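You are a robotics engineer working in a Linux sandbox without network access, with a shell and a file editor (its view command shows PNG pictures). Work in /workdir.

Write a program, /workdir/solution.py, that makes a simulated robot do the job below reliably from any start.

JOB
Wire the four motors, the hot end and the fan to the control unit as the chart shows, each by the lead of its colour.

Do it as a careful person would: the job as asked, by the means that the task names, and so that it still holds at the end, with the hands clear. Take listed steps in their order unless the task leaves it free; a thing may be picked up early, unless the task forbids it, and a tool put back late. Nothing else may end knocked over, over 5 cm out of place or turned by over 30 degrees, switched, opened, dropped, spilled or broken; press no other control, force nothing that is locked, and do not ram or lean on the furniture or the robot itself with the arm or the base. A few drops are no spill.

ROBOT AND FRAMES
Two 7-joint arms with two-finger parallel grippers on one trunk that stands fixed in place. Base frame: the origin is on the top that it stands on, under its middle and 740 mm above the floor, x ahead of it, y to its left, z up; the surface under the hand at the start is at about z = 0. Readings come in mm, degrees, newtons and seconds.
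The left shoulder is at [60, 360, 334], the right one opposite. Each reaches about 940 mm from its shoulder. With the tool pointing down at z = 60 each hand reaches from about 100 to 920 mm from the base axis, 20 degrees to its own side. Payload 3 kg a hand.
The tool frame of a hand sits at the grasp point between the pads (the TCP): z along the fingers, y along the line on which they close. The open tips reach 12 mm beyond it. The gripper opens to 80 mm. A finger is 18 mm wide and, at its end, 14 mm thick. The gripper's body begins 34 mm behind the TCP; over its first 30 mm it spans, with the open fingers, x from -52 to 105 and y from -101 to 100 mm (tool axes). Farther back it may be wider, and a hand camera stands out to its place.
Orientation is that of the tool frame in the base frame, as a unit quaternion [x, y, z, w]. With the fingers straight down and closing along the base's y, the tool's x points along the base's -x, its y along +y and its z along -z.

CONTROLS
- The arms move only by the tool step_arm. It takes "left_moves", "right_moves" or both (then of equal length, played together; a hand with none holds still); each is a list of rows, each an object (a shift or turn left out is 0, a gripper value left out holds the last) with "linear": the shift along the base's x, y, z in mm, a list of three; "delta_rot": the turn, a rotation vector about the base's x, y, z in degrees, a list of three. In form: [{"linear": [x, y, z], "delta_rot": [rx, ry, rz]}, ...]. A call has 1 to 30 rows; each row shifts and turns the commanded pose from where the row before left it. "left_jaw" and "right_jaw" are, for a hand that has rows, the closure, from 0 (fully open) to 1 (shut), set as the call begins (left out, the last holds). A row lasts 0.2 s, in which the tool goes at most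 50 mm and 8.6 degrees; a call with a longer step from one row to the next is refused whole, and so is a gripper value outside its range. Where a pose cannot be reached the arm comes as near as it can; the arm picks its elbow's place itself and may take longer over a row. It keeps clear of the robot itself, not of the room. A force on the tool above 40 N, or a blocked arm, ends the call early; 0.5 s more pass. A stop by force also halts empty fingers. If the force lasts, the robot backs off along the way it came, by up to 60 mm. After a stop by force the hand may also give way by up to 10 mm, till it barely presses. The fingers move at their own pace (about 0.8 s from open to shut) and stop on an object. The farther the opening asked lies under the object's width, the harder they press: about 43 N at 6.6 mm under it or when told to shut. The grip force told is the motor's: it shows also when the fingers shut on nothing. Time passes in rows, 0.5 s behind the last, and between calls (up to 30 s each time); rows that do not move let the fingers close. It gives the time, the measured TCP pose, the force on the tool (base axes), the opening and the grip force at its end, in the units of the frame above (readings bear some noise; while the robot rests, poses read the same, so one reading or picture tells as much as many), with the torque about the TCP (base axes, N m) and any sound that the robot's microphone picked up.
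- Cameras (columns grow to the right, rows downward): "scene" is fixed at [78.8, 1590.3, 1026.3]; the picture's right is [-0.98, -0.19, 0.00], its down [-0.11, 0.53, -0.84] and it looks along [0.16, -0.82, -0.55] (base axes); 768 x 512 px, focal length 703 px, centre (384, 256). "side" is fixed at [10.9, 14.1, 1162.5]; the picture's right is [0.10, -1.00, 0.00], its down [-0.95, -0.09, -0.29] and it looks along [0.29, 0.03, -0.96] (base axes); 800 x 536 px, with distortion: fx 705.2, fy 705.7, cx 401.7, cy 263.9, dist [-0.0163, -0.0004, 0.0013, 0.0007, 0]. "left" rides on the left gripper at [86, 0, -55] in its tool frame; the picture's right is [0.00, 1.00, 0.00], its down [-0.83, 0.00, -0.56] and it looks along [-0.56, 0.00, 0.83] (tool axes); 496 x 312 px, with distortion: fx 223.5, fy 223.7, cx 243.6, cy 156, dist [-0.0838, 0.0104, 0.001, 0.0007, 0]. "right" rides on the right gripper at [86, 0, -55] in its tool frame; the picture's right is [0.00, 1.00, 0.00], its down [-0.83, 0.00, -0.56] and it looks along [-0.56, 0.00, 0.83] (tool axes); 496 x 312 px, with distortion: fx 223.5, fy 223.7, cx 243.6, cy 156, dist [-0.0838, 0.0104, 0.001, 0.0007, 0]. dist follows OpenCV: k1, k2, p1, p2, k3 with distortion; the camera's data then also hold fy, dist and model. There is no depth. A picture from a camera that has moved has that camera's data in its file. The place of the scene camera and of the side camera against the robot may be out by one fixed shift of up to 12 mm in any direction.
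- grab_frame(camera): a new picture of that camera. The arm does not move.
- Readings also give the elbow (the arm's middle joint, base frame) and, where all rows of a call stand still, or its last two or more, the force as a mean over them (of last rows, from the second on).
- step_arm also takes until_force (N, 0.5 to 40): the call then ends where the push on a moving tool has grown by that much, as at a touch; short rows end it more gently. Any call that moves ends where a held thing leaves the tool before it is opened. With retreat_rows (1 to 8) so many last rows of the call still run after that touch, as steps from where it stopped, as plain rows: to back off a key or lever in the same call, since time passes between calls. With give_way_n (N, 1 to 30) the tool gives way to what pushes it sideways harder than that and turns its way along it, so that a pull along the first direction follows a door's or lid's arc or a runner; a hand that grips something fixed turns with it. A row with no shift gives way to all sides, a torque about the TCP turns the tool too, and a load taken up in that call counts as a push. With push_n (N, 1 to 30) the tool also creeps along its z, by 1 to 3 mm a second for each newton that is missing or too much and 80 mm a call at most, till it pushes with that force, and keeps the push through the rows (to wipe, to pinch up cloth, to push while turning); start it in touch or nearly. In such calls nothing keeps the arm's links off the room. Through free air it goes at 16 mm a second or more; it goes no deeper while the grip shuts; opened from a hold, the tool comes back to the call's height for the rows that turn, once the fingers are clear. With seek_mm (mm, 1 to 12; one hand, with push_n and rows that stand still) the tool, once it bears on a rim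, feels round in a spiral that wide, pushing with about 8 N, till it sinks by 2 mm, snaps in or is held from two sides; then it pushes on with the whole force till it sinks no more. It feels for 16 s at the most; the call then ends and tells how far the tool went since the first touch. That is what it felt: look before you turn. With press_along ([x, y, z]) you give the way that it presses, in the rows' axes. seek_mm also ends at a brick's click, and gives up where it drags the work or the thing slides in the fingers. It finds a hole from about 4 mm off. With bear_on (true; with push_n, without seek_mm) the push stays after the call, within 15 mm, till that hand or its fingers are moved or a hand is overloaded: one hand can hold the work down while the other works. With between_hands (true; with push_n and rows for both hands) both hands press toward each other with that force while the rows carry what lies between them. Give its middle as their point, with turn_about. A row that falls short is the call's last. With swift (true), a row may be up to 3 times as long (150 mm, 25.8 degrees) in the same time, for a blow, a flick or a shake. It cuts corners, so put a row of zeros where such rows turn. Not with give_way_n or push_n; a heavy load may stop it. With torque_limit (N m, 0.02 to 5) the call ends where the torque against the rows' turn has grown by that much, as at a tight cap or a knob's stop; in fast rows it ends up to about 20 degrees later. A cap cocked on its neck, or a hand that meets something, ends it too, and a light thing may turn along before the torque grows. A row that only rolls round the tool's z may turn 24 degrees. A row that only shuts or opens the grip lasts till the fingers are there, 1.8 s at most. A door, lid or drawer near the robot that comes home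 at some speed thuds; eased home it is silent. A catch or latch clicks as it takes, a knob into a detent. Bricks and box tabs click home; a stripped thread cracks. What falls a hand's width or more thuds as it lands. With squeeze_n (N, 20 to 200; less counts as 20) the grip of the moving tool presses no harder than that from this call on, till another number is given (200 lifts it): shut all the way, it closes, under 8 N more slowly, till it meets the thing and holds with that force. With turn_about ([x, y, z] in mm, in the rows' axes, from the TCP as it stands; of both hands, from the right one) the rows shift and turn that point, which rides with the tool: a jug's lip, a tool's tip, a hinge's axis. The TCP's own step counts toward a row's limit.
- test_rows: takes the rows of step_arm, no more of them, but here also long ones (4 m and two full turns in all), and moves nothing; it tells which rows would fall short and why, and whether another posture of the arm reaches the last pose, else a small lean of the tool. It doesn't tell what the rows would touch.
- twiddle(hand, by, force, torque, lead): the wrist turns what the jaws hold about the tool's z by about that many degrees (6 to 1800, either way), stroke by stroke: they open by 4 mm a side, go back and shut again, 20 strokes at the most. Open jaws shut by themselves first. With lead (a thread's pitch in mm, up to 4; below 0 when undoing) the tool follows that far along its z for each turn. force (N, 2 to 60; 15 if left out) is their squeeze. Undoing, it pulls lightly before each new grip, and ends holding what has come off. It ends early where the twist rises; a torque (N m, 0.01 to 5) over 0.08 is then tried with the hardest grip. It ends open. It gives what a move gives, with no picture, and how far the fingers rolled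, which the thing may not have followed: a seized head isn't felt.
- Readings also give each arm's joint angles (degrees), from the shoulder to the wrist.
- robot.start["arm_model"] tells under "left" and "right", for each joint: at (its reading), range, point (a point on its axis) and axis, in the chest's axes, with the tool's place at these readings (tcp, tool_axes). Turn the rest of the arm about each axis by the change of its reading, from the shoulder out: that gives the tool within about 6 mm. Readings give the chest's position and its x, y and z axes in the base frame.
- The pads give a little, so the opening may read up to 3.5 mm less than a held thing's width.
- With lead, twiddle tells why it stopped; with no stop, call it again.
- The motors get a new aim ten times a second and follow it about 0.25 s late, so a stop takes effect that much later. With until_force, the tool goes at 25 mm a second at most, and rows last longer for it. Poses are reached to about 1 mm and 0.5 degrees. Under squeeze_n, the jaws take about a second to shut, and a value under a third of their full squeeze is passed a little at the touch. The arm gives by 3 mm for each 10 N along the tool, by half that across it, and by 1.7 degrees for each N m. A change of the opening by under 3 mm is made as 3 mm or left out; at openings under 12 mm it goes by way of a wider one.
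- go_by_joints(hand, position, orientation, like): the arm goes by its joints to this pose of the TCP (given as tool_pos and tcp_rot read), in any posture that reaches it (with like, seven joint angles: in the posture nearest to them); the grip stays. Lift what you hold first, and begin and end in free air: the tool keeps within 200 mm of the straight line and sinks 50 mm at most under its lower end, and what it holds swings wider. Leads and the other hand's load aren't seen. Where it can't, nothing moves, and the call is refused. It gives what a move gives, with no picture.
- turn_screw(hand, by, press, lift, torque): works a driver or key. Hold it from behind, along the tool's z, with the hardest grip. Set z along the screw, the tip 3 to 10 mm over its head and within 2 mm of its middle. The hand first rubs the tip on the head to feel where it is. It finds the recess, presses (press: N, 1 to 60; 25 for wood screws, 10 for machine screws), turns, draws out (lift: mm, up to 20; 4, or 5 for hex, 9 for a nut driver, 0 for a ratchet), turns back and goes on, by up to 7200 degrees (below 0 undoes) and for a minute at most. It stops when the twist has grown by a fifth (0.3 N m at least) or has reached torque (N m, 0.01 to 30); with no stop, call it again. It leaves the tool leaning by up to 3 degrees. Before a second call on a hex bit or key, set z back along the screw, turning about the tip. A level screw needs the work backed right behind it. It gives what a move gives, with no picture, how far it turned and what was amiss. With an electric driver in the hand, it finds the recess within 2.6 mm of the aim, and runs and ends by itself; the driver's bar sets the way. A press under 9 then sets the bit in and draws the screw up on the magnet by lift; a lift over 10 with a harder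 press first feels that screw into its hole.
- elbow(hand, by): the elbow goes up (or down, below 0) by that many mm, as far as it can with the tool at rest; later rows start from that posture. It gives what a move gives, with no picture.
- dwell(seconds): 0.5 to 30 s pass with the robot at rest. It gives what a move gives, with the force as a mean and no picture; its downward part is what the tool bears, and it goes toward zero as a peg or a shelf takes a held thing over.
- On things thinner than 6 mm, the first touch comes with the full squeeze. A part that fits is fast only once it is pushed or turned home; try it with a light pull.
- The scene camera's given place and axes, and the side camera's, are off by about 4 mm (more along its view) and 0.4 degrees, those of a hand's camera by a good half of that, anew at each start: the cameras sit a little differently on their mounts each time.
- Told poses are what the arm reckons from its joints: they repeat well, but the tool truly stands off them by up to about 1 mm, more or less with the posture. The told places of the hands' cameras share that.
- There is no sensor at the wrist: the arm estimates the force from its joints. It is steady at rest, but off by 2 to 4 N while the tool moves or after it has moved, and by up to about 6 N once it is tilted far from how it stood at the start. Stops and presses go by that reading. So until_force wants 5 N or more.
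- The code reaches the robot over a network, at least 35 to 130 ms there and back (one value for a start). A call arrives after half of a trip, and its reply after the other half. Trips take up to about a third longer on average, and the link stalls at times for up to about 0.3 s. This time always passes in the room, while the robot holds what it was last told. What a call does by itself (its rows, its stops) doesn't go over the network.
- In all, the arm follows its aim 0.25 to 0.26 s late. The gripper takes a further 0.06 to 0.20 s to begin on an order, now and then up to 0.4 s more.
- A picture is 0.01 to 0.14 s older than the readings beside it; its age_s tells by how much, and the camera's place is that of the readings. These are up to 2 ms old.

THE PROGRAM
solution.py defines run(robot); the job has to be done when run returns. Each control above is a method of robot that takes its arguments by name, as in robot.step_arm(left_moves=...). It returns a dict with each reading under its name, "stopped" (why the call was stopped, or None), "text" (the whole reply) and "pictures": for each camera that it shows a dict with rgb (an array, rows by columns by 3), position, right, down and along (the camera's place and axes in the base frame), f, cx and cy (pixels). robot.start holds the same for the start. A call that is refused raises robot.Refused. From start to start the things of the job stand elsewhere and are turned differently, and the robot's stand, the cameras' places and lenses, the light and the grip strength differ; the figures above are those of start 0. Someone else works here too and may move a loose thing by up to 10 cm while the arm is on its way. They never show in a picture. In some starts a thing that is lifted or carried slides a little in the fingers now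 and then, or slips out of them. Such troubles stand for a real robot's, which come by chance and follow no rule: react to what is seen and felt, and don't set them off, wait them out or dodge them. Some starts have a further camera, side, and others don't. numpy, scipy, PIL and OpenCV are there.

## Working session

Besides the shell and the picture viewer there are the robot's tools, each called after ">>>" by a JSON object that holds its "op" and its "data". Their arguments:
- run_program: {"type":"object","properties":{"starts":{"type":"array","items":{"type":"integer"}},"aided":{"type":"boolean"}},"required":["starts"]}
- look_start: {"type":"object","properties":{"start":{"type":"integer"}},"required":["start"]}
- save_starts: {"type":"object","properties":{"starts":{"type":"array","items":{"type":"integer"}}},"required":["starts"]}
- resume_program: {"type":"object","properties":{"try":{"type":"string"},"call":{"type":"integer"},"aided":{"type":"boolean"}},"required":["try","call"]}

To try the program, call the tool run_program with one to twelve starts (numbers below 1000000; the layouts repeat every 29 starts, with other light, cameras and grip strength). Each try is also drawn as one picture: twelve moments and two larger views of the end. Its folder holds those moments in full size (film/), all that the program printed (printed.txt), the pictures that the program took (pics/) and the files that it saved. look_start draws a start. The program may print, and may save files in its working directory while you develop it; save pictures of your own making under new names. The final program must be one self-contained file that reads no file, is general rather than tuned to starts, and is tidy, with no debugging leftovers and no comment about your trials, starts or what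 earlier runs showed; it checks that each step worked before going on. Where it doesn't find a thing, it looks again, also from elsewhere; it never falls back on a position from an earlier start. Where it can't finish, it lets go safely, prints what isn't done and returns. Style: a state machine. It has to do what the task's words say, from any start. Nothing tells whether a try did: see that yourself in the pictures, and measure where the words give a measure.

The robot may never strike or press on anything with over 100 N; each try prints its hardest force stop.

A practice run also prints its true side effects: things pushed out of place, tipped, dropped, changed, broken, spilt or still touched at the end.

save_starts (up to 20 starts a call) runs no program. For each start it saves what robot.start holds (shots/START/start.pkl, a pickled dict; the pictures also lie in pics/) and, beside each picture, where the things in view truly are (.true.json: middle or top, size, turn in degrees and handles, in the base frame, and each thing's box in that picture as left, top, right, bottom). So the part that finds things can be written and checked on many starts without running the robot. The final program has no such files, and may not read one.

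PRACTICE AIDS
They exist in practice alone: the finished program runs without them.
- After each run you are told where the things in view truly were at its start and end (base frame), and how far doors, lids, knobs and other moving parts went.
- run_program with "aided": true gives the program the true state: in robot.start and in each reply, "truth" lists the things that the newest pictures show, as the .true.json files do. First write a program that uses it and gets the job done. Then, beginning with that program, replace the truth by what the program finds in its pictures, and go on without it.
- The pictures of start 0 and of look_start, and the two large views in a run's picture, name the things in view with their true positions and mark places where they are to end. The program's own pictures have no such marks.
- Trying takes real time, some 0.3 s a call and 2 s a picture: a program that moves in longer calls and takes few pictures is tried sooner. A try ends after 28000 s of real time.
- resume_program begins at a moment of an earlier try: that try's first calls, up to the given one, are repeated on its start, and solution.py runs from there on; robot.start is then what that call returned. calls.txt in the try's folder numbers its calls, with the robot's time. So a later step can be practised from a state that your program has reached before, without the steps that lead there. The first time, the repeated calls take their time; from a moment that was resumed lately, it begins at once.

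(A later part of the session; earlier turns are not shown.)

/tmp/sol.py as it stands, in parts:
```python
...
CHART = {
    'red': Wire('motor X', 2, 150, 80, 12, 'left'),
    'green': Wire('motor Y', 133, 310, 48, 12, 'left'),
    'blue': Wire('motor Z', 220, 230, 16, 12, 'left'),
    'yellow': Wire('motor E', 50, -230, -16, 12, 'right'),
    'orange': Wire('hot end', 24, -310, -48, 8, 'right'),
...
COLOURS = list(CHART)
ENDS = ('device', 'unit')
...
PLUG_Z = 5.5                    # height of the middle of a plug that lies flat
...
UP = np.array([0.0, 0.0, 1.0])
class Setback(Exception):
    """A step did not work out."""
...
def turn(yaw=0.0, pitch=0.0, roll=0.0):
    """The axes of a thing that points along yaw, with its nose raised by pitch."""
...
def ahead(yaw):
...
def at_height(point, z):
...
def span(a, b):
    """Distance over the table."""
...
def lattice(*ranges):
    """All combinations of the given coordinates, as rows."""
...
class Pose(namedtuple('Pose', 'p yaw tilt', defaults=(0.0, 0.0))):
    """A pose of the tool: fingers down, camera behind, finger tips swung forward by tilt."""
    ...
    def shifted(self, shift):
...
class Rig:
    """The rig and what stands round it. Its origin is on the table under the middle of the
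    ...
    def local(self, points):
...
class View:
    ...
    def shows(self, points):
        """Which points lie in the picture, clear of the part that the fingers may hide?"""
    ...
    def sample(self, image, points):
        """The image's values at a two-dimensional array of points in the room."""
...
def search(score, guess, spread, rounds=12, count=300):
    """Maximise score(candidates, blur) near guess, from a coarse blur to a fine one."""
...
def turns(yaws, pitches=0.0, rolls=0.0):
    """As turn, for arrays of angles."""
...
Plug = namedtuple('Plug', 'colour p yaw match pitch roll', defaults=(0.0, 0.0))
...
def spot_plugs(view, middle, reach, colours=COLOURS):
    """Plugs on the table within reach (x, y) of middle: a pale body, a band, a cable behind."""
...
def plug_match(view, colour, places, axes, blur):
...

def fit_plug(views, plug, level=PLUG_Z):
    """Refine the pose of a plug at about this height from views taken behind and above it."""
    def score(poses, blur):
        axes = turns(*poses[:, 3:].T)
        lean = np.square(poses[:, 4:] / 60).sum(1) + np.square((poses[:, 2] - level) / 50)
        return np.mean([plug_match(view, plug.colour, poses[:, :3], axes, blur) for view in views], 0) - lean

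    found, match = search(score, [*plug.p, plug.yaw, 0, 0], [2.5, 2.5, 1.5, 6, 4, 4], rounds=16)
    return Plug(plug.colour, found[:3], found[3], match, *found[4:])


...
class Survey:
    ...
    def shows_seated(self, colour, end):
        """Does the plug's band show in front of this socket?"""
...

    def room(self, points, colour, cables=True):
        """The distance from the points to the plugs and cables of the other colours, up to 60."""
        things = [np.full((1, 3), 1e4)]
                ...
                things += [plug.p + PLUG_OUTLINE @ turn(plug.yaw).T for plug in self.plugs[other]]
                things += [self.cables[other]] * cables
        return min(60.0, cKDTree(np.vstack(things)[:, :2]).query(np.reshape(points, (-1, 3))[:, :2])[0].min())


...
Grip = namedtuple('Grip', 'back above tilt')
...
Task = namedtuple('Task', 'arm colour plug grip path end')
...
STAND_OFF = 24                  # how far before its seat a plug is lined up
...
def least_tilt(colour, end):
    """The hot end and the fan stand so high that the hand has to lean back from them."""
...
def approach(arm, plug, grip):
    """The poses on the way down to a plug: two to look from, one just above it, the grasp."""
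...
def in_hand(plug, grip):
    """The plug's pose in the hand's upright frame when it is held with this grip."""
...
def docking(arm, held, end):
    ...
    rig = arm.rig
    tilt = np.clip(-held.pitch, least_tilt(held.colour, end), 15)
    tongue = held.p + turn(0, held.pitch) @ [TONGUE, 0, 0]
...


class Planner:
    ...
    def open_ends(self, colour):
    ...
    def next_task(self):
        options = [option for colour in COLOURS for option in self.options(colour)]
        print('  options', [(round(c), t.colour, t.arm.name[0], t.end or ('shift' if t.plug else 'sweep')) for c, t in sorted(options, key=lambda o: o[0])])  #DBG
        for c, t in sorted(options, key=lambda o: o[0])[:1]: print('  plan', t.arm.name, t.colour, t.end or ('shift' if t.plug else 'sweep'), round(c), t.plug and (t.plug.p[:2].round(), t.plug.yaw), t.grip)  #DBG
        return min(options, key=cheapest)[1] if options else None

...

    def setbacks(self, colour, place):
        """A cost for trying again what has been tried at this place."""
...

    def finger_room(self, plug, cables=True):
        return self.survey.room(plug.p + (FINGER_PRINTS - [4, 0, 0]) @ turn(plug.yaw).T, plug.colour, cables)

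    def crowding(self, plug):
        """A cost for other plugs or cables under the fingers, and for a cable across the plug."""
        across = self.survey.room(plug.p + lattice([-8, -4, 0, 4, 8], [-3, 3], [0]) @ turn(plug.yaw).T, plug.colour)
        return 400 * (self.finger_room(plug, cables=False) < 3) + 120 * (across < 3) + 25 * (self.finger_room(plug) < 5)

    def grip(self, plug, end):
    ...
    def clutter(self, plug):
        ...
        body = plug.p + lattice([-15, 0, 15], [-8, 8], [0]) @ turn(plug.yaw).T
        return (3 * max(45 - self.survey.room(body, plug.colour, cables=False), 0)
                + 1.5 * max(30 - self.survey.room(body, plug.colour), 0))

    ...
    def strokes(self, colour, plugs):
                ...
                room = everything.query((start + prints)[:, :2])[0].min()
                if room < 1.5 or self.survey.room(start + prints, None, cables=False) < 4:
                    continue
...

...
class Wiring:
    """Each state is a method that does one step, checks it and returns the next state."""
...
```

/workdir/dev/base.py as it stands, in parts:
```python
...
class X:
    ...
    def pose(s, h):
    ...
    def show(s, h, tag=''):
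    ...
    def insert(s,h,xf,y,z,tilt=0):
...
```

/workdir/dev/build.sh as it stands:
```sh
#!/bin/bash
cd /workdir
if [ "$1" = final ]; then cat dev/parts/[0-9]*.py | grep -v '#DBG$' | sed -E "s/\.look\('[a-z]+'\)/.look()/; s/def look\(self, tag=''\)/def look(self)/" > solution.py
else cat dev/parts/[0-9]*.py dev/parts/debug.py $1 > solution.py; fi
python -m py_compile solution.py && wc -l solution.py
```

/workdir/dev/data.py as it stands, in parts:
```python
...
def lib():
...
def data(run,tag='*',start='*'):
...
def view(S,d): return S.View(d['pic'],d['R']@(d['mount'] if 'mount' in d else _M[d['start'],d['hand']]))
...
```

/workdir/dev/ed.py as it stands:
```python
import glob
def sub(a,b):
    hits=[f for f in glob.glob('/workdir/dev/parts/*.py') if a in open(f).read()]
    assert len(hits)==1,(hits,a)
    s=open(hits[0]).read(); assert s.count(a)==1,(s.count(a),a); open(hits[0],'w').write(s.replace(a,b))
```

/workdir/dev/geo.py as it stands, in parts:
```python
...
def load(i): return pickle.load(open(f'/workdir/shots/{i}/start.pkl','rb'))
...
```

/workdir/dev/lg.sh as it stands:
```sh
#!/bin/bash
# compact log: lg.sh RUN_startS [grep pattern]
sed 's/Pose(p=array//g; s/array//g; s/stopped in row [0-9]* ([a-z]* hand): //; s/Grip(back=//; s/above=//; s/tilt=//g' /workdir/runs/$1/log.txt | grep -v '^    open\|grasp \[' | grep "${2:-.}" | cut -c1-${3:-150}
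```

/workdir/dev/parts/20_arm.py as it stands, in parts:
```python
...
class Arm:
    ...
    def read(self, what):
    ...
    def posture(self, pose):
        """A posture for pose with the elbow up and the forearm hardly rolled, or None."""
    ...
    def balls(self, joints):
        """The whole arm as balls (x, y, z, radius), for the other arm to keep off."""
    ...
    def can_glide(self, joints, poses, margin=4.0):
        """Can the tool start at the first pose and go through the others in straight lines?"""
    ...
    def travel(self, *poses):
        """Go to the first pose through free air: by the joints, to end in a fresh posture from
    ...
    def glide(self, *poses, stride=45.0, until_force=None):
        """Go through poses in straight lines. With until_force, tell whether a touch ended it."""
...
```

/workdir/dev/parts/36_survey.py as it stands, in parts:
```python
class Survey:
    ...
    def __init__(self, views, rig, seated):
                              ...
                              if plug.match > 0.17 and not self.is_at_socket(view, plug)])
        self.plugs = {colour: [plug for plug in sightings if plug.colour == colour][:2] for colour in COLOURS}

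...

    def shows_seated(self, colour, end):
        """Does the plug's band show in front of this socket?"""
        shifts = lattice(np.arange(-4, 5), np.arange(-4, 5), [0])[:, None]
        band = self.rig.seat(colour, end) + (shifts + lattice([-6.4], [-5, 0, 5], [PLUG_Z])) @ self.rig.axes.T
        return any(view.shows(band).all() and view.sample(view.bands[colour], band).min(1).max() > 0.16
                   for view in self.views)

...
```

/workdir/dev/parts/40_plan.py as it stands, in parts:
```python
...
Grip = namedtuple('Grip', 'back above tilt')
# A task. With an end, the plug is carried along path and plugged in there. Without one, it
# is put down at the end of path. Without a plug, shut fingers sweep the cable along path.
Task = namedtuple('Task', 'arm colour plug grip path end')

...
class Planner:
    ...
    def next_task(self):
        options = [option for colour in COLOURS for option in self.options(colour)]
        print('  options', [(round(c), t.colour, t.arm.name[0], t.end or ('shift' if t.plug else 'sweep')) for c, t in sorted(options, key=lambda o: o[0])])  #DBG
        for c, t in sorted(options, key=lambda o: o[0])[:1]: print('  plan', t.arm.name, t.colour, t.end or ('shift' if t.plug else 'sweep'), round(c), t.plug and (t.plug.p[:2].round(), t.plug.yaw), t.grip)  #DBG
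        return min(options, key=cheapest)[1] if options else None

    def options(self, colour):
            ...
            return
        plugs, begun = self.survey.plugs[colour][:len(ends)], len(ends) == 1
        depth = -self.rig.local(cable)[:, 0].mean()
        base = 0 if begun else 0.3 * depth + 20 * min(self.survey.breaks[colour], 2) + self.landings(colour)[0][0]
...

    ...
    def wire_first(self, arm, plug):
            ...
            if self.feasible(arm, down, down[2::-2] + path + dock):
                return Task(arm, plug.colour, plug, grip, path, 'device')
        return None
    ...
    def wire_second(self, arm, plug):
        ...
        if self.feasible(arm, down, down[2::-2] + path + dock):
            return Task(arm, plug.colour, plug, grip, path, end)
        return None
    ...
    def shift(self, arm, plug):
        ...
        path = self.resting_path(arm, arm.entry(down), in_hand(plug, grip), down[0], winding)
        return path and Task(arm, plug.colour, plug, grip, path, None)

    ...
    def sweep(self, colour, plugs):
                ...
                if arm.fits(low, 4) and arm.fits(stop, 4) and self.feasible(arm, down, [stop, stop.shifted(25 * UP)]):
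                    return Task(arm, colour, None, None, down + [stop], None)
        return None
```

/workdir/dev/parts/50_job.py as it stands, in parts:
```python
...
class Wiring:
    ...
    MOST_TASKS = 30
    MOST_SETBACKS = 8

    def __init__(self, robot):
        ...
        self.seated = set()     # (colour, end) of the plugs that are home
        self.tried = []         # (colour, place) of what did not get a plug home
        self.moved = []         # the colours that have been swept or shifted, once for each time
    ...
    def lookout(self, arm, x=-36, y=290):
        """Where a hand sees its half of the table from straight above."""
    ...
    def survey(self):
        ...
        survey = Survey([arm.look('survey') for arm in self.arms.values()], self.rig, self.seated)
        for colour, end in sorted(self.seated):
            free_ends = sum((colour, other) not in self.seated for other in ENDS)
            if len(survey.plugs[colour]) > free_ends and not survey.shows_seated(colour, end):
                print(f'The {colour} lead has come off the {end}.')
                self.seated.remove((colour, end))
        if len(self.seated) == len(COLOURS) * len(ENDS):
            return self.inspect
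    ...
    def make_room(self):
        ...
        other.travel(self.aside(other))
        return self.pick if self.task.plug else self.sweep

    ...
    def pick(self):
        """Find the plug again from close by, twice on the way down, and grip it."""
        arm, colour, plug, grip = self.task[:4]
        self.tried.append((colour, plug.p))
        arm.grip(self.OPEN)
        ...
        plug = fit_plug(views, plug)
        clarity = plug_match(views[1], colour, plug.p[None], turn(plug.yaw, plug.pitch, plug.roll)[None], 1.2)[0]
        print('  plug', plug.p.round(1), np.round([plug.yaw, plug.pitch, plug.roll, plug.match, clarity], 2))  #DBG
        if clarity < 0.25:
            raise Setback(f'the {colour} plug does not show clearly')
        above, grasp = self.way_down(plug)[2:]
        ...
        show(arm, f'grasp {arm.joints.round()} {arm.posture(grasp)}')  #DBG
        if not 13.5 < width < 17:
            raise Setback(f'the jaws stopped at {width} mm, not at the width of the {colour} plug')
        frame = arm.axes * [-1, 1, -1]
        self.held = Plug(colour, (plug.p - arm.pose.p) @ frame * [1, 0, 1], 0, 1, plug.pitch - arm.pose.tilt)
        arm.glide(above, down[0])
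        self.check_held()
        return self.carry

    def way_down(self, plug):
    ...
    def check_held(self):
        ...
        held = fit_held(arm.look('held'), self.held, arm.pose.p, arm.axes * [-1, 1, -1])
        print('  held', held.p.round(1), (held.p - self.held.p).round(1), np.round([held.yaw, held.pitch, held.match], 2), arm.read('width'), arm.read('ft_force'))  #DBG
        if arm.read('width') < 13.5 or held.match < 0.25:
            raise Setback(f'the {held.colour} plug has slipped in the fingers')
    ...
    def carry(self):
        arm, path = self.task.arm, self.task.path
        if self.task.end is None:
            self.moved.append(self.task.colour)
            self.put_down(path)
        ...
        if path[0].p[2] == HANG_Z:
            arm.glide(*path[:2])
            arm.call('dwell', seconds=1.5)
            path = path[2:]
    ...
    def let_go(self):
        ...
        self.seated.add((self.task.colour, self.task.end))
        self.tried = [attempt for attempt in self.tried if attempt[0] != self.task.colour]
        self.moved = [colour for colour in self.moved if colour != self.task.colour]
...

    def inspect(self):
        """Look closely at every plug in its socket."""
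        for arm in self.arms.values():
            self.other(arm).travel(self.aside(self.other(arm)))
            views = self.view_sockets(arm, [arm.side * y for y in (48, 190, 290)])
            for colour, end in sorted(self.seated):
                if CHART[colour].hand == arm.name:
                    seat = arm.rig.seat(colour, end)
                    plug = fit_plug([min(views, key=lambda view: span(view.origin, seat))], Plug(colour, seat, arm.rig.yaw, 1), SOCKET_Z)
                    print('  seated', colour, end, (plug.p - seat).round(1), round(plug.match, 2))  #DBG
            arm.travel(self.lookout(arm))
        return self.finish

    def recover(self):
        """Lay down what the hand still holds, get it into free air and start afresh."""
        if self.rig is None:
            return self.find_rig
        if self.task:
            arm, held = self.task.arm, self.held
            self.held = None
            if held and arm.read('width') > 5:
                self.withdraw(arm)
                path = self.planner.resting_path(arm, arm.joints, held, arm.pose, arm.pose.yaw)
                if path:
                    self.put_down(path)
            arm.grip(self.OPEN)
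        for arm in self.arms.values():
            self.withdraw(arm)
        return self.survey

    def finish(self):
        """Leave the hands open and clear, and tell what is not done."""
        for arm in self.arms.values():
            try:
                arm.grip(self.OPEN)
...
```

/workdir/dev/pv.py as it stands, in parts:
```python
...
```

View /workdir/view/a.png

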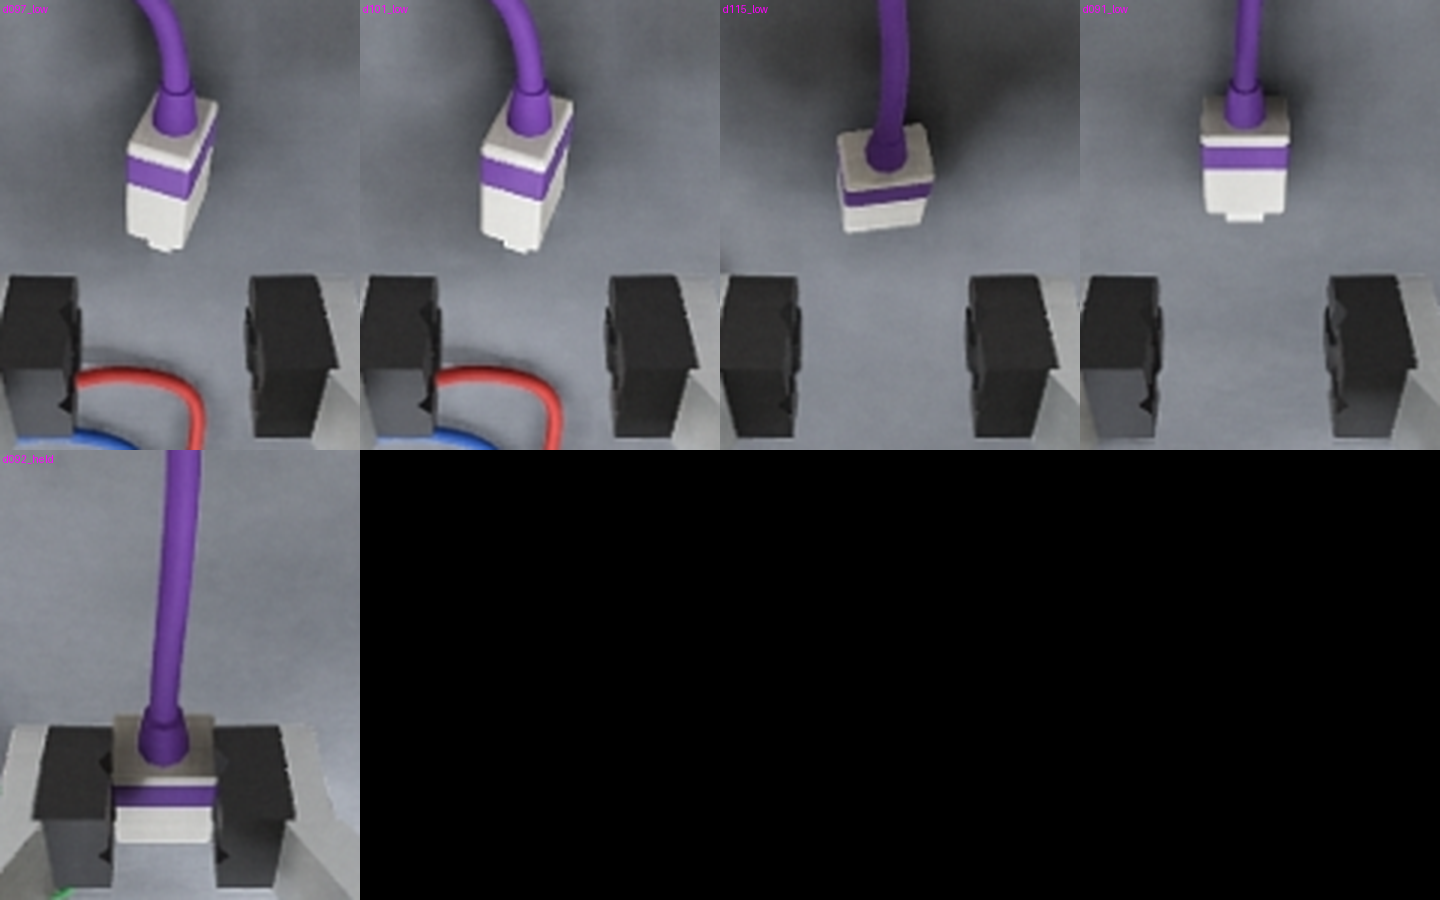

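```bash
cd /workdir; python - <<'E'
import sys; sys.path.insert(0,'dev')
from ed import sub
# 1 covering
sub('''        options = [option for colour in COLOURS for option in self.options(colour)]
''','''        options = [option for colour in COLOURS for option in self.options(colour)]
        options = [(cost + 250 * len({other.colour for _, other in options if self.buries(task, other)}), task)
                   for cost, task in options]
''')
sub('''    def setbacks(self, colour, place):''','''    def buries(self, task, other):
        """Would the lead that this task begins come to lie round the plug that the other needs?"""
        if task.end is None or other.plug is None or other.colour == task.colour or len(self.open_ends(task.colour)) < 2:
            return False
        wire, (x, y, _) = CHART[task.colour], self.rig.local(other.plug.p)
        width = abs(wire.device - wire.unit)
        return x > 0.25 * width - 245 and abs(y - (wire.device + wire.unit) / 2) < width / 2 + 30

    def is_trapped(self, colour):
        """Does a lead that is plugged in lie across this one?"""
        fixed = [other for other in COLOURS if len(self.open_ends(other)) < 2]
        return self.survey.room(self.survey.cables[colour], colour, cables=fixed) < 10

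    def is_pinned(self, plug):
        """Does another lead lie across the plug or its tongue?"""
        return self.survey.room(plug.p + lattice(np.arange(-8, 21, 4), [-3, 3], [0]) @ turn(plug.yaw).T, plug.colour) < 4

    def setbacks(self, colour, place):''')
sub('''    def finger_room(self, plug, cables=True):''','''    def finger_room(self, plug, cables=COLOURS):''')
sub('''        across = self.survey.room(plug.p + lattice([-8, -4, 0, 4, 8], [-3, 3], [0]) @ turn(plug.yaw).T, plug.colour)
        return 400 * (self.finger_room(plug, cables=False) < 3) + 120 * (across < 3) + 25 * (self.finger_room(plug) < 5)
''','''        return 400 * (self.finger_room(plug, cables=()) < 3) + 120 * self.is_pinned(plug) + 25 * (self.finger_room(plug) < 5)
''')
sub("self.survey.room(body, plug.colour, cables=False)","self.survey.room(body, plug.colour, cables=())")
sub("self.survey.room(start + prints, None, cables=False)","self.survey.room(start + prints, None, cables=())")
sub('''    def room(self, points, colour, cables=True):
        """The distance from the points to the plugs and cables of the other colours, up to 60."""''','''    def room(self, points, colour, cables=COLOURS):
        """The distance, up to 60, from the points to the other leads' plugs and to these of their cables."""''')
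sub("things += [self.cables[other]] * cables","things += [self.cables[other]] * (other in cables)")
sub("np.clip(-held.pitch, least_tilt(held.colour, end), 15)","np.clip(-held.pitch, least_tilt(held.colour, end), 21)")
# 5 edgewise
sub('''def fit_plug(views, plug, level=PLUG_Z):
    """Refine the pose of a plug at about this height from views taken behind and above it."""
    def score(poses, blur):
        axes = turns(*poses[:, 3:].T)
        lean = np.square(poses[:, 4:] / 60).sum(1) + np.square((poses[:, 2] - level) / 50)
        return np.mean([plug_match(view, plug.colour, poses[:, :3], axes, blur) for view in views], 0) - lean

    found, match = search(score, [*plug.p, plug.yaw, 0, 0], [2.5, 2.5, 1.5, 6, 4, 4], rounds=16)
    return Plug(plug.colour, found[:3], found[3], match, *found[4:])
''','''def fit_plug(views, plug, shape=(1, 1, 1)):
    """Refine a plug's pose from views taken behind and above it. If it does not seem to lie
    flat, try the shape that it has when it stands on its edge."""
    def score(poses, blur):
        axes = turns(*poses[:, 3:].T) * shape
        lean = np.square(poses[:, 4:] / 75).sum(1) + np.square((poses[:, 2] - PLUG_Z * shape[2]) / 50)
        return np.mean([plug_match(view, plug.colour, poses[:, :3], axes, blur) for view in views], 0) - lean

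    found, match = search(score, [*plug.p, plug.yaw, 0, 0], [2.5, 2.5, 1.5, 6, 6, 6], rounds=16)
    fits = [Plug(plug.colour, found[:3], found[3], match, *found[4:])]
    if match < 0.45 and shape[1] == 1:
        fits.append(fit_plug(views, plug, shape=(1, 11 / 16, 16 / 11)))
    return max(fits, key=lambda fit: fit.match)


def fit_seated(view, colour, seat, yaw):
    """A plug at its socket, found by how far it stands out and how it is cocked."""
    poses = lattice(np.arange(-12, 2, 0.5), np.arange(-2, 2.1, 0.5), [-1.5, -0.5], [-4, -2, 0, 2, 4])
    places = seat + poses[:, :3] @ turn(yaw).T
    matches = plug_match(view, colour, places, turns(yaw + poses[:, 3]), 1.2)
    return Plug(colour, places[matches.argmax()], yaw, matches.max())
''')
sub('''        clarity = plug_match(views[1], colour, plug.p[None], turn(plug.yaw, plug.pitch, plug.roll)[None], 1.2)[0]
        print('  plug', plug.p.round(1), np.round([plug.yaw, plug.pitch, plug.roll, plug.match, clarity], 2))  #DBG
        if clarity < 0.25:
''','''        print('  plug', plug.p.round(1), np.round([plug.yaw, plug.pitch, plug.roll]), round(plug.match, 2))  #DBG
        if plug.match < self.least_match():
''')
sub('''        if not 13.5 < width < 17:
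''','''        if 9 < width < 12.5:
            return self.topple
        if not 13.5 < width < 17:
''')
sub('''        arm.glide(above, down[0])
        self.check_held()
        return self.carry
''','''        retreat = grasp.shifted(2 * UP - 18 * ahead(grasp.yaw))
        if self.planner.is_pinned(plug) and arm.can_glide(arm.joints, [grasp, retreat, retreat.shifted(12 * UP)], margin=2):
            arm.glide(retreat, retreat.shifted(12 * UP), stride=8)
            above = retreat.shifted(15 * UP)
        self.lift(above, down[0])
        self.check_held()
        return self.carry

    def topple(self):
        """The plug stands on its edge: push it over with a finger, to each side in turn."""
        arm = self.task.arm
        side = (-1) ** self.attempts()
        arm.grip(46)
        start = arm.pose._replace(p=at_height(arm.pose.p, 24))
        end = start.shifted(34 * side * ahead(start.yaw + 90))
        if not arm.can_glide(arm.joints, [start, end], margin=2):
            raise Setback(f'the {self.task.colour} plug stands on its edge')
        arm.glide(start, end, stride=6, until_force=9)
        self.withdraw(arm)
        return self.survey

    def lift(self, *poses):
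        """Raise the held plug; slowly, if its lead has to be drawn from under one that is wired."""
        if self.task.arm.glide(*poses, until_force=10 if self.planner.is_trapped(self.task.colour) else None):
            raise Setback(f'the {self.task.colour} lead is caught, or has slipped')

    def attempts(self):
        return sum(colour == self.task.colour for colour, _ in self.tried)

    def least_match(self):
        """How well a plug has to show to be trusted: less well, the more often it was tried."""
        return max(0.47 - 0.06 * self.attempts(), 0.2)
''')
sub("held.match < 0.25:","held.match < self.least_match():")
sub("            arm.glide(*path[:2])\n","            self.lift(path[0])\n            arm.glide(path[1])\n")
sub("np.round([held.yaw, held.pitch, held.match], 2)","np.round([held.yaw, held.pitch], 1), round(held.match, 2)")
# 6 inspect
s=open('dev/parts/50_job.py').read()
a=s.index("    def inspect(self):"); b=s.index("    def recover(self):")
s=s[:a]+'''    def inspect(self):
        """Look closely at every plug in its socket."""
        for arm in self.arms.values():
            self.other(arm).travel(self.aside(self.other(arm)))
            views = self.view_sockets(arm, [arm.side * y for y in (48, 190, 290)])
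            for colour, end in sorted(self.seated - self.doubted):
                if CHART[colour].hand != arm.name:
                    continue
                seat = arm.rig.seat(colour, end)
                plug = fit_seated(min(views, key=lambda view: span(view.origin, seat)), colour, seat, arm.rig.yaw)
                print('  seated', colour, end, (plug.p - seat).round(1), round(plug.match, 2))  #DBG
                if plug.match < 0.25 or span(plug.p, seat) > 6:
                    print(f'The {colour} lead does not look home at the {end}.')
                    self.doubted.add((colour, end))
                    self.task = Task(arm, colour, plug, Grip(9, 10.3, 12) if least_tilt(colour, end) else Grip(2, 10.3, 0), None, end)
                    return self.unplug
            arm.travel(self.lookout(arm))
        return self.finish

    def unplug(self):
        """Take a plug that does not look home and draw it out, to push it in afresh."""
        arm, colour, plug, grip, _, end = self.task
        self.seated.remove((colour, end))
        grasp = approach(arm, plug, grip)[-1]
        arm.grip(22)
        arm.travel(grasp.shifted(110 * UP), grasp)
        arm.glide(grasp.shifted(15 * UP))
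        if arm.glide(grasp, stride=3, until_force=9) or not 13.5 < arm.grip(0) < 17:
            raise Setback(f'there is no {colour} plug to take at the {end}')
        self.held = in_hand(plug, grip)
        arm.glide(grasp.shifted(-STAND_OFF * ahead(grasp.yaw)), stride=2)
        return self.plug_in

'''+s[b:]
open('dev/parts/50_job.py','w').write(s)
sub("        self.tried = []         #","        self.doubted = set()    # those that did not look home at a close look\n        self.tried = []         #")
sub("MOST_SETBACKS = 8","MOST_SETBACKS = 12")
E
dev/build.sh; cat > dev/t_in.py <<'E'
import sys; sys.path.insert(0,'dev')
from data import *
S=lib()
for run,s in [('019',1),('020',0),('020',27),('020',9)]:
    D=list(data(run,'rig',s))[4:]; out=[]
    for c,w in S.CHART.items():
        vs=[(view(S,d),S.Rig(*d['rig'])) for d in D if d['hand']==w.hand]
        for e in S.ENDS:
            seat=vs[0][1].seat(c,e); v=min(vs,key=lambda v:S.span(v[0].origin,seat))[0]; p=S.fit_seated(v,c,seat,vs[0][1].yaw); out.append(f'{(p.p-seat)[0]:.1f},{(p.p-seat)[1]:.1f}/{p.match:.2f}')
    print(s,' '.join(out))
    D=list(data(run,'rig',s))[:4]; print('  empty',[round(float(S.fit_seated(view(S,d),c,S.Rig(*D[-1]['rig']).seat(c,'unit' if i%2==0 else 'device'),0).match),2) for (i,d),c in zip(enumerate(D),['green','blue','orange','yellow'])])
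D={int(d['file'].split('/')[-1][1:4]):d for d in data('020','*',0)}
for i,p,y in [(96,[231,82,5.5],40),(100,[231,82,5.5],40),(114,[249,88,5.5],80)]:
    vs=[view(S,D[i]),view(S,D[i+1])]; s=S.spot_plugs(vs[0],p[:2],(25,25),['purple'])[0]; a=S.fit_plug(vs[:1],s); b=S.fit_plug(vs,a); print(a[1:],'\n ',b[1:])
E
python dev/t_in.py | sed 's/np.float64//g; s/\(\.[0-9][0-9]\)[0-9]*/\1/g'
```

```text
1343 solution.py
1 -1.0,0.0/0.59 -1.0,-0.5/0.61 -1.0,-1.0/0.57 -0.5,1.0/0.62 -0.5,-1.0/0.57 -1.0,0.0/0.64 -1.5,0.5/0.62 -1.5,-1.0/0.63 -2.0,0.0/0.62 -1.5,0.5/0.67 -1.5,-0.5/0.58 -0.5,0.0/0.60
  empty [0.18, 0.15, 0.16, 0.13]
0 -0.5,-0.0/0.61 -0.5,-1.0/0.57 0.0,-1.0/0.59 -1.0,-0.5/0.61 0.0,-0.5/0.57 -1.5,0.5/0.64 -2.0,1.5/0.60 -2.0,-1.5/0.57 -1.5,-0.0/0.63 -1.0,-0.0/0.61 -2.0,-0.5/0.53 0.0,-0.5/0.59
  empty [0.14, 0.14, 0.15, 0.14]
27 -1.5,0.5/0.57 -1.5,-1.0/0.52 -1.0,-0.5/0.53 -1.0,-0.5/0.53 -0.5,-0.5/0.54 -1.5,0.5/0.58 -1.0,1.0/0.60 -1.0,-0.5/0.57 -1.5,0.5/0.62 -1.0,0.0/0.60 -1.5,-0.5/0.51 0.0,0.0/0.56
  empty [0.14, 0.13, 0.14, 0.12]
9 -1.0,-0.0/0.59 -1.0,-0.5/0.56 -1.5,-1.0/0.57 -0.5,-0.0/0.59 -0.5,-0.5/0.58 -1.5,1.0/0.61 -1.5,1.0/0.58 -1.0,0.0/0.59 -1.5,0.5/0.61 -2.0,-1.0/0.63 -2.0,-0.5/0.52 -2.0,0.5/0.58
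  empty [0.16, 0.14, 0.11, 0.1]
(array([238.84,  82.73,  -1.12]), (42.25), 0.45, (0.44), (5.84)) 
  (array([235.09,  78.24,   7.98]), (36.63), 0.43, (-4.15), (6.15))
(array([238.91,  83.38,  -2.06]), (42.35), 0.45, (1.36), (4.62)) 
  (array([235.16,  78.88,   7.62]), (37.01), 0.42, (-3.74), (6.40))
(array([251.51,  92.75,   6.68]), (82.43), 0.51, (-26.47), (-7.00)) 
  (array([250.98,  90.78,  10.61]), (81.48), 0.46, (-27.31), (-8.50))
```

```bash
cd /workdir; python - <<'E'
import sys; sys.path.insert(0,'dev')
from ed import sub
sub("""np.square((poses[:, 2] - PLUG_Z * shape[2]) / 50)
""","""np.square(rise / np.where(rise < 0, 15, 50))
""")
sub("""        axes = turns(*poses[:, 3:].T) * shape
""","""        axes, rise = turns(*poses[:, 3:].T) * shape, poses[:, 2] - PLUG_Z * shape[2]
""")
E
cat > dev/mkresume.py <<'E'
# mkresume.py RUN START "seated expr" [extra code] -> dev/exp_resume.py
import sys; sys.path.insert(0,'dev')
from data import *
run,s=sys.argv[1],int(sys.argv[2]); D=list(data(run,'survey',s))[:2]
st=pickle.load(open(f'shots/{s%29}/start.pkl','rb'))
cal={d['hand']:([float(x) for x in d['rig']],d['mount'].tolist()) for d in D}
open('dev/exp_resume.py','w').write(f'''
def run(robot):
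    print('has model','arm_model' in robot.start)
    robot.start.setdefault('arm_model',{st['arm_model']!r})
    job=Wiring(robot); ALL={{(c,e) for c in COLOURS for e in ENDS}}
    for n,(r,m) in {cal!r}.items(): job.arms[n].rig=job.rig=Rig(*r); job.arms[n].mount=np.array(m)
    for a in job.arms.values(): o=job.other(a); a.neighbour=o.balls(o.posture(job.aside(o)))
    job.seated={sys.argv[3]}
    {sys.argv[4] if len(sys.argv)>4 else ''}
    job.find_rig=job.survey; job.run()
''')
E
python dev/mkresume.py 020 0 "ALL-{('purple','unit')}" "job.doubted=set(); globals()['fit_seated']=(lambda f:(lambda v,c,s,y: f(v,c,s,y)._replace(match=0.1) if c in('green','orange') else f(v,c,s,y)))(fit_seated)"; dev/build.sh dev/exp_resume.py
```

```text
1353 solution.py
```

>>> {"op": "resume_program", "data": {"try": "020_start0", "call": 358, "aided": true}}

```text
start 0: the program ran to its end; ended at 1168 s after 423 calls; force stops 1, the hardest at 50 N; side effects: none; picture: runs/021_start0/film.png
truly, at the start (base frame, mm): red lead middle [380.0, 377.0, 3.0]; red plug middle [424.0, 200.0, 6.0], turned -166.0 degrees; red plug middle [328.0, 552.0, 6.0], turned 17.0 degrees; green lead middle [343.0, 344.0, 4.0]; green plug middle [296.0, 168.0, 6.0], turned 167.0 degrees; green plug middle [412.0, 513.0, 6.0], turned -26.0 degrees; blue lead middle [369.0, 210.0, 3.0]; blue plug middle [407.0, 31.0, 6.0], turned -168.0 degrees; blue plug middle [330.0, 389.0, 6.0], turned 13.0 degrees; yellow lead middle [223.0, -113.0, 3.0]; yellow plug middle [232.0, -296.0, 6.0], turned -177.0 degrees; yellow plug middle [214.0, 69.0, 6.0], turned 3.0 degrees; orange lead middle [411.0, -258.0, 3.0]; orange plug middle [382.0, -439.0, 6.0], turned 171.0 degrees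; orange plug middle [442.0, -77.0, 6.0], turned -7.0 degrees; purple lead middle [448.0, -275.0, 4.0]
truly, at the end (base frame, mm): red lead middle [359.0, 148.0, 19.0]; red plug middle [454.0, 120.0, 36.0], turned -89.0 degrees; red plug middle [454.0, 190.0, 36.0], turned -90.0 degrees; green lead middle [386.0, 222.0, 23.0]; green plug middle [454.0, 88.0, 36.0], turned -92.0 degrees; green plug middle [454.0, 350.0, 36.0], turned -90.0 degrees; blue lead middle [372.0, 165.0, 18.0]; blue plug middle [454.0, 269.0, 36.0], turned -88.0 degrees; blue plug middle [453.0, 57.0, 37.0], turned -94.0 degrees; yellow lead middle [368.0, -118.0, 17.0]; yellow plug middle [425.0, -2.0, 8.0], turned -97.0 degrees; yellow plug middle [453.0, -191.0, 36.0], turned -86.0 degrees; orange lead middle [378.0, -139.0, 21.0]; orange plug middle [452.0, -269.0, 36.0], turned -94.0 degrees; orange plug middle [451.0, -11.0, 36.0], turned -82.0 degrees; purple lead middle [358.0, -83.0, 22.0]
has model True
The green lead does not look home at the device.
The green lead does not look home at the unit.
Setback: there is no green plug to take at the unit
The orange lead has come off the device.
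The orange lead has come off the unit.
The yellow lead has come off the device.
The yellow lead has come off the unit.
Setback: the fingers came down on something
Setback: the jaws stopped at 2.6 mm, not at the width of the yellow plug
Setback: the jaws stopped at 0.0 mm, not at the width of the yellow plug
Setback: the fingers came down on something
Setback: the jaws stopped at 0.0 mm, not at the width of the yellow plug
Setback: the orange plug is no longer where it lay
Setback: the jaws stopped at 0.0 mm, not at the width of the yellow plug
Setback: the jaws stopped at 0.0 mm, not at the width of the yellow plug
Setback: the jaws stopped at 0.0 mm, not at the width of the yellow plug
Setback: the jaws stopped at 3.6 mm, not at the width of the orange plug
Setback: the orange plug is no longer where it lay
finish t 1161.6 real 1226 d 99 seated 7
Not done: green lead at the control unit, yellow lead at the motor E, yellow lead at the control unit, orange lead at the hot end, orange lead at the control unit
```

```bash
cd /workdir; dev/lg.sh 021_start0 | grep -v 'options\|why' | head -50 | cut -c1-150; ls runs/021_start0 | grep '^d0[0-3]' | tr '\n' ' '
```

```text
has model True
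survey t 574.0 real 596 d 0 seated 11
  plan right purple unit -1000 (([231.,  81.]), 40.0) 2, 10.3, 0)
  plug [233.5  79.4   9.2] [37. -4. 15.] 0.44
survey t 594.0 real 613 d 4 seated 11
  plan right purple unit -890 (([244.,  68.]), 30.0) 2, 10.3, 0)
  plug [244.6  65.8   8.8] [32. -5. 17.] 0.46
survey t 613.6 real 631 d 8 seated 11
  plan right purple unit 220 (([230.,  73.]), 50.0) 2, 10.3, 0)
  plug [235.3  78.    7.8] [44. -7. 10.] 0.4
survey t 633.8 real 648 d 12 seated 11
  plan right purple unit 220 (([245.,  60.]), 40.0) 2, 10.3, 0)
  plug [248.8  63.4   8.5] [35. -6.  8.] 0.42
survey t 653.4 real 664 d 16 seated 11
  plan right purple sweep 330 None None
  sweep [192.2  -8.2  14. ] 90 0 [257.2  -8.1  14. ]
    swept [257.1  -7.6  14.4] 90.0 0.1 F [-0.7, -1.7, 0.1] w 0.0  
survey t 671.9 real 679 d 18 seated 11
  plan right purple unit 330 (([249.,  85.]), 80.0) 2, 10.3, 0)
  plug [250.4  88.9  10.3] [ 82. -27.  -8.] 0.48
  held [  2.4  -0.1 -11.6] [-0.6 -0.1 -1. ] [ -1.2 -20.7] 0.49 15.2 [1.2, -0.6, -1.0]
  held [  1.8  -0.4 -11.5] [-0.6 -0.3  0.1] [ -1.1 -21.6] 0.49 15.2 [1.6, -0.3, 0.8]
    push [-0.7 -0.6 -1.6] [447.7 -40.   45.7] 0.6 20.4 F [-10.9, -2.1, -2.0] w 15.2  snap
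survey t 702.7 real 716 d 24 seated 12
inspect t 707.0 real 719 d 26 seated 12
  seated blue device [-1.5 -2.  -0.5] 0.56
  seated blue unit [-1.  -0.  -1.5] 0.65
  seated green device [-0.5 -1.  -0.5] 0.1
The green lead does not look home at the device.
  held [  1.7  -0.3 -10.7] [-0.3 -0.3 -0.4] [-0.3 -0.2] 0.7 14.9 [-0.4, -0.3, -0.6]
    push [-0.3 -0.1 -0.3] [452.1 350.4  47.4] -0.2 -0.3 F [-15.2, -4.0, 3.5] w 14.9  snap
survey t 733.7 real 743 d 30 seated 12
inspect t 737.4 real 747 d 32 seated 12
  seated blue device [-1.5 -1.5 -0.5] 0.58
  seated blue unit [-2.   1.  -0.5] 0.67
  seated green unit [-1.  -0.  -1.5] 0.1
The green lead does not look home at the unit.
Setback: there is no green plug to take at the unit
recover t 752.5 real 755 d 35 seated 11
survey t 754.9 real 757 d 35 seated 11
survey t 759.3 real 761 d 37 seated 11
survey t 763.8 real 764 d 39 seated 11
survey t 769.0 real 768 d 41 seated 11
The orange lead has come off the device.
The orange lead has come off the unit.
The yellow lead has come off the device.
The yellow lead has come off the unit.
  plan right orange sweep -307 None None
  sweep [ 429.3 -241.3   15.8] 0 13 [ 344.3 -241.5   14. ]
    swept [ 379.5 -241.    16.9] 0.6 4.8 F [4.6, -0.2, 1.0] w 0.0 the force on the to 
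d000_survey.pkl d001_survey.pkl d002_high.pkl d003_low.pkl d004_survey.pkl d005_survey.pkl d006_high.pkl d007_low.pkl d008_survey.pkl d009_survey.pkl d010_high.pkl d011_low.pkl d012_survey.pkl d013_survey.pkl d014_high.pkl d015_low.pkl d016_survey.pkl d017_survey.pkl d018_survey.pkl d019_survey.pkl d020_high.pkl d021_low.pkl d022_held.pkl d023_held.pkl d024_survey.pkl d025_survey.pkl d026_rig.pkl d027_rig.pkl d028_rig.pkl d029_held.pkl d030_survey.pkl d031_survey.pkl d032_rig.pkl d033_rig.pkl d034_rig.pkl d035_survey.pkl d036_survey.pkl d037_survey.pkl d038_survey.pkl d039_survey.pkl 
```

```bash
cd /workdir; python dev/pv.py 021_start0 "1,5,9,35,36,38,40,41,42"; grep -n "75[0-9]\.[0-9]" runs/021_start0/calls.txt | head -12
```

```text
495:495 750.9 s step_arm
496:496 752.5 s step_arm
497:497 753.7 s step_arm
498:498 754.9 s step_arm
499:499 757.1 s go_by_joints
500:500 759.3 s go_by_joints
501:501 759.3 s grab_frame
502:502 759.4 s grab_frame
```

View /workdir/view/a.png

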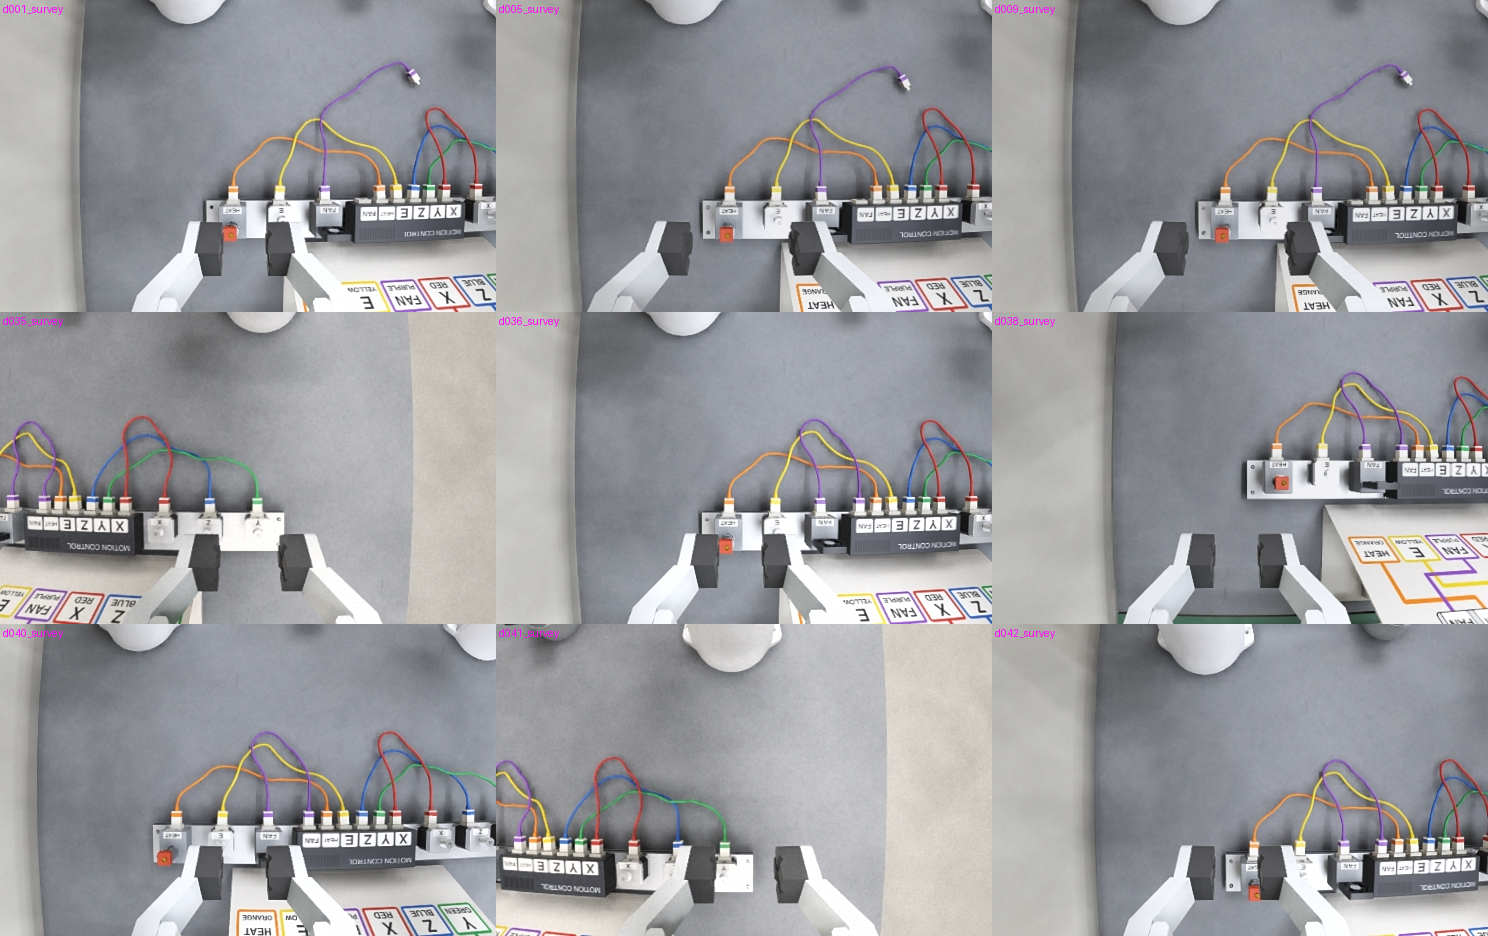

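```bash
cd /workdir; python - <<'E'
import sys; sys.path.insert(0,'dev')
from ed import sub
sub('''# A task. With an end, the plug is carried along path and plugged in there. Without one, it
# is put down at the end of path. Without a plug, shut fingers sweep the cable along path.
Task = namedtuple('Task', 'arm colour plug grip path end')''','''# A task. 'wire': carry the plug along path and plug it in at end. 'shift': put it down at the
# end of path. 'sweep': push the cable along path. 'press': press the plug at end home.
Task = namedtuple('Task', 'kind arm colour end path plug grip', defaults=(None,) * 4)''')
sub("Task(arm, plug.colour, plug, grip, path, 'device')","Task('wire', arm, plug.colour, 'device', path, plug, grip)")
sub("Task(arm, plug.colour, plug, grip, path, end)","Task('wire', arm, plug.colour, end, path, plug, grip)")
sub("Task(arm, plug.colour, plug, grip, path, None)","Task('shift', arm, plug.colour, None, path, plug, grip)")
sub("Task(arm, colour, None, None, down + [stop], None)","Task('sweep', arm, colour, None, down + [stop])")
sub("if task.end is None or other.plug is None or other.colour == task.colour or len(self.open_ends(task.colour)) < 2:","if task.end != 'device' or other.plug is None or other.colour == task.colour:")
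sub("t.arm.name[0], t.end or ('shift' if t.plug else 'sweep'))","t.arm.name[0], t.end or t.kind)")
sub("t.colour, t.end or ('shift' if t.plug else 'sweep'), round(c)","t.colour, t.end or t.kind, round(c)")
sub("        plugs, begun = self.survey.plugs[colour][:len(ends)], len(ends) == 1\n","""        plugs = sorted(self.survey.plugs[colour], key=lambda plug: self.setbacks(colour, plug.p) / 1500 - plug.match)
        plugs, begun = plugs[:len(ends)], len(ends) == 1
""")
sub("if plug.colour == colour][:2] for colour in COLOURS}","if plug.colour == colour][:3] for colour in COLOURS}")
sub('''    def shows_seated(self, colour, end):
        """Does the plug's band show in front of this socket?"""''','''    def shows_empty(self, colour, end):
        """Is the place in front of this socket in view, without the band of its plug?"""''')
sub('''        return any(view.shows(band).all() and view.sample(view.bands[colour], band).min(1).max() > 0.16
                   for view in self.views)''','''        return max((view.sample(view.bands[colour], band).min(1).max()
                    for view in self.views if view.shows(band).all()), default=1) < 0.16''')
sub('''        for colour, end in sorted(self.seated):
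            free_ends = sum((colour, other) not in self.seated for other in ENDS)
            if len(survey.plugs[colour]) > free_ends and not survey.shows_seated(colour, end):
                print(f'The {colour} lead has come off the {end}.')
                self.seated.remove((colour, end))
''','''        for colour, end in sorted(self.seated - self.pressed):
            if survey.shows_empty(colour, end):
                return self.doubt(colour, end)
''')
sub("        return self.pick if self.task.plug else self.sweep","        return {'sweep': self.sweep, 'press': self.press}.get(self.task.kind, self.pick)")
sub("        arm, colour, plug, grip = self.task[:4]\n","        _, arm, colour, _, _, plug, grip = self.task\n")
sub("        if self.task.end is None:\n","        if self.task.kind == 'shift':\n")
sub("        self.doubted = set()    # those that did not look home at a close look\n","        self.pressed = set()    # those that looked doubtful and have been tried by touch\n")
sub("        self.tried = [attempt for","        self.pressed.clear()\n        self.tried = [attempt for")
s=open('dev/parts/50_job.py').read()
a=s.index("    def inspect(self):"); b=s.index("    def recover(self):")
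s=s[:a]+'''    def inspect(self):
        """Look closely at every plug in its socket."""
        for arm in self.arms.values():
            self.other(arm).travel(self.aside(self.other(arm)))
            views = self.view_sockets(arm, [arm.side * y for y in (48, 190, 290)])
            for colour, end in sorted(self.seated - self.pressed):
                if CHART[colour].hand == arm.name:
                    seat = arm.rig.seat(colour, end)
                    plug = fit_seated(min(views, key=lambda view: span(view.origin, seat)), colour, seat, arm.rig.yaw)
                    print('  seated', colour, end, (plug.p - seat).round(1), round(plug.match, 2))  #DBG
                    if plug.match < 0.35 or span(plug.p, seat) > 3.2:
                        return self.doubt(colour, end)
            arm.travel(self.lookout(arm))
        return self.finish

    def doubt(self, colour, end):
        self.pressed.add((colour, end))
        self.task = Task('press', self.arms[CHART[colour].hand], colour, end)
        return self.make_room

    def press(self):
        """With the fingers astride the cable, push on the back of a plug that does not look home."""
        _, arm, colour, end = self.task[:4]
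        way = ahead(arm.rig.yaw)
        home = Pose(arm.rig.seat(colour, end) - 22 * way + 8 * UP, arm.rig.yaw)
        behind = home.shifted(-9 * way)
        arm.grip(12)
        arm.travel(behind.shifted(110 * UP), behind)
        arm.glide(behind.shifted(18 * UP))
        if not arm.glide(behind, stride=3, until_force=9):
            felt = arm.glide(home.shifted(9 * way), stride=1.0, until_force=26)
            show(arm, f'press {colour} {end} {felt} {(arm.pose.p - home.p).round(1)}')  #DBG
            if not felt:
                print(f'The {colour} lead has come off the {end}.')
                self.seated.remove((colour, end))
            arm.glide(arm.pose.shifted(-4 * way))
        self.withdraw(arm)
        return self.survey

'''+s[b:]
open('dev/parts/50_job.py','w').write(s)
E
python dev/mkresume.py 020 0 "ALL" "globals()['fit_seated']=(lambda f:(lambda v,c,s,y: f(v,c,s,y)._replace(match=0.1) if c in('green','orange') else f(v,c,s,y)))(fit_seated)"; dev/build.sh dev/exp_resume.py; grep -n " 70[2-3]\.[0-9]" runs/021_start0/calls.txt; grep -n " 11[5-6][0-9]\.[0-9]" runs/021_start0/calls.txt | tail -5
```

```text
1359 solution.py
455:455 702.7 s step_arm
777:777 1162.4 s step_arm
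778:778 1163.2 s go_by_joints
779:779 1164.0 s step_arm
780:780 1164.9 s step_arm
781:781 1167.8 s go_by_joints
```

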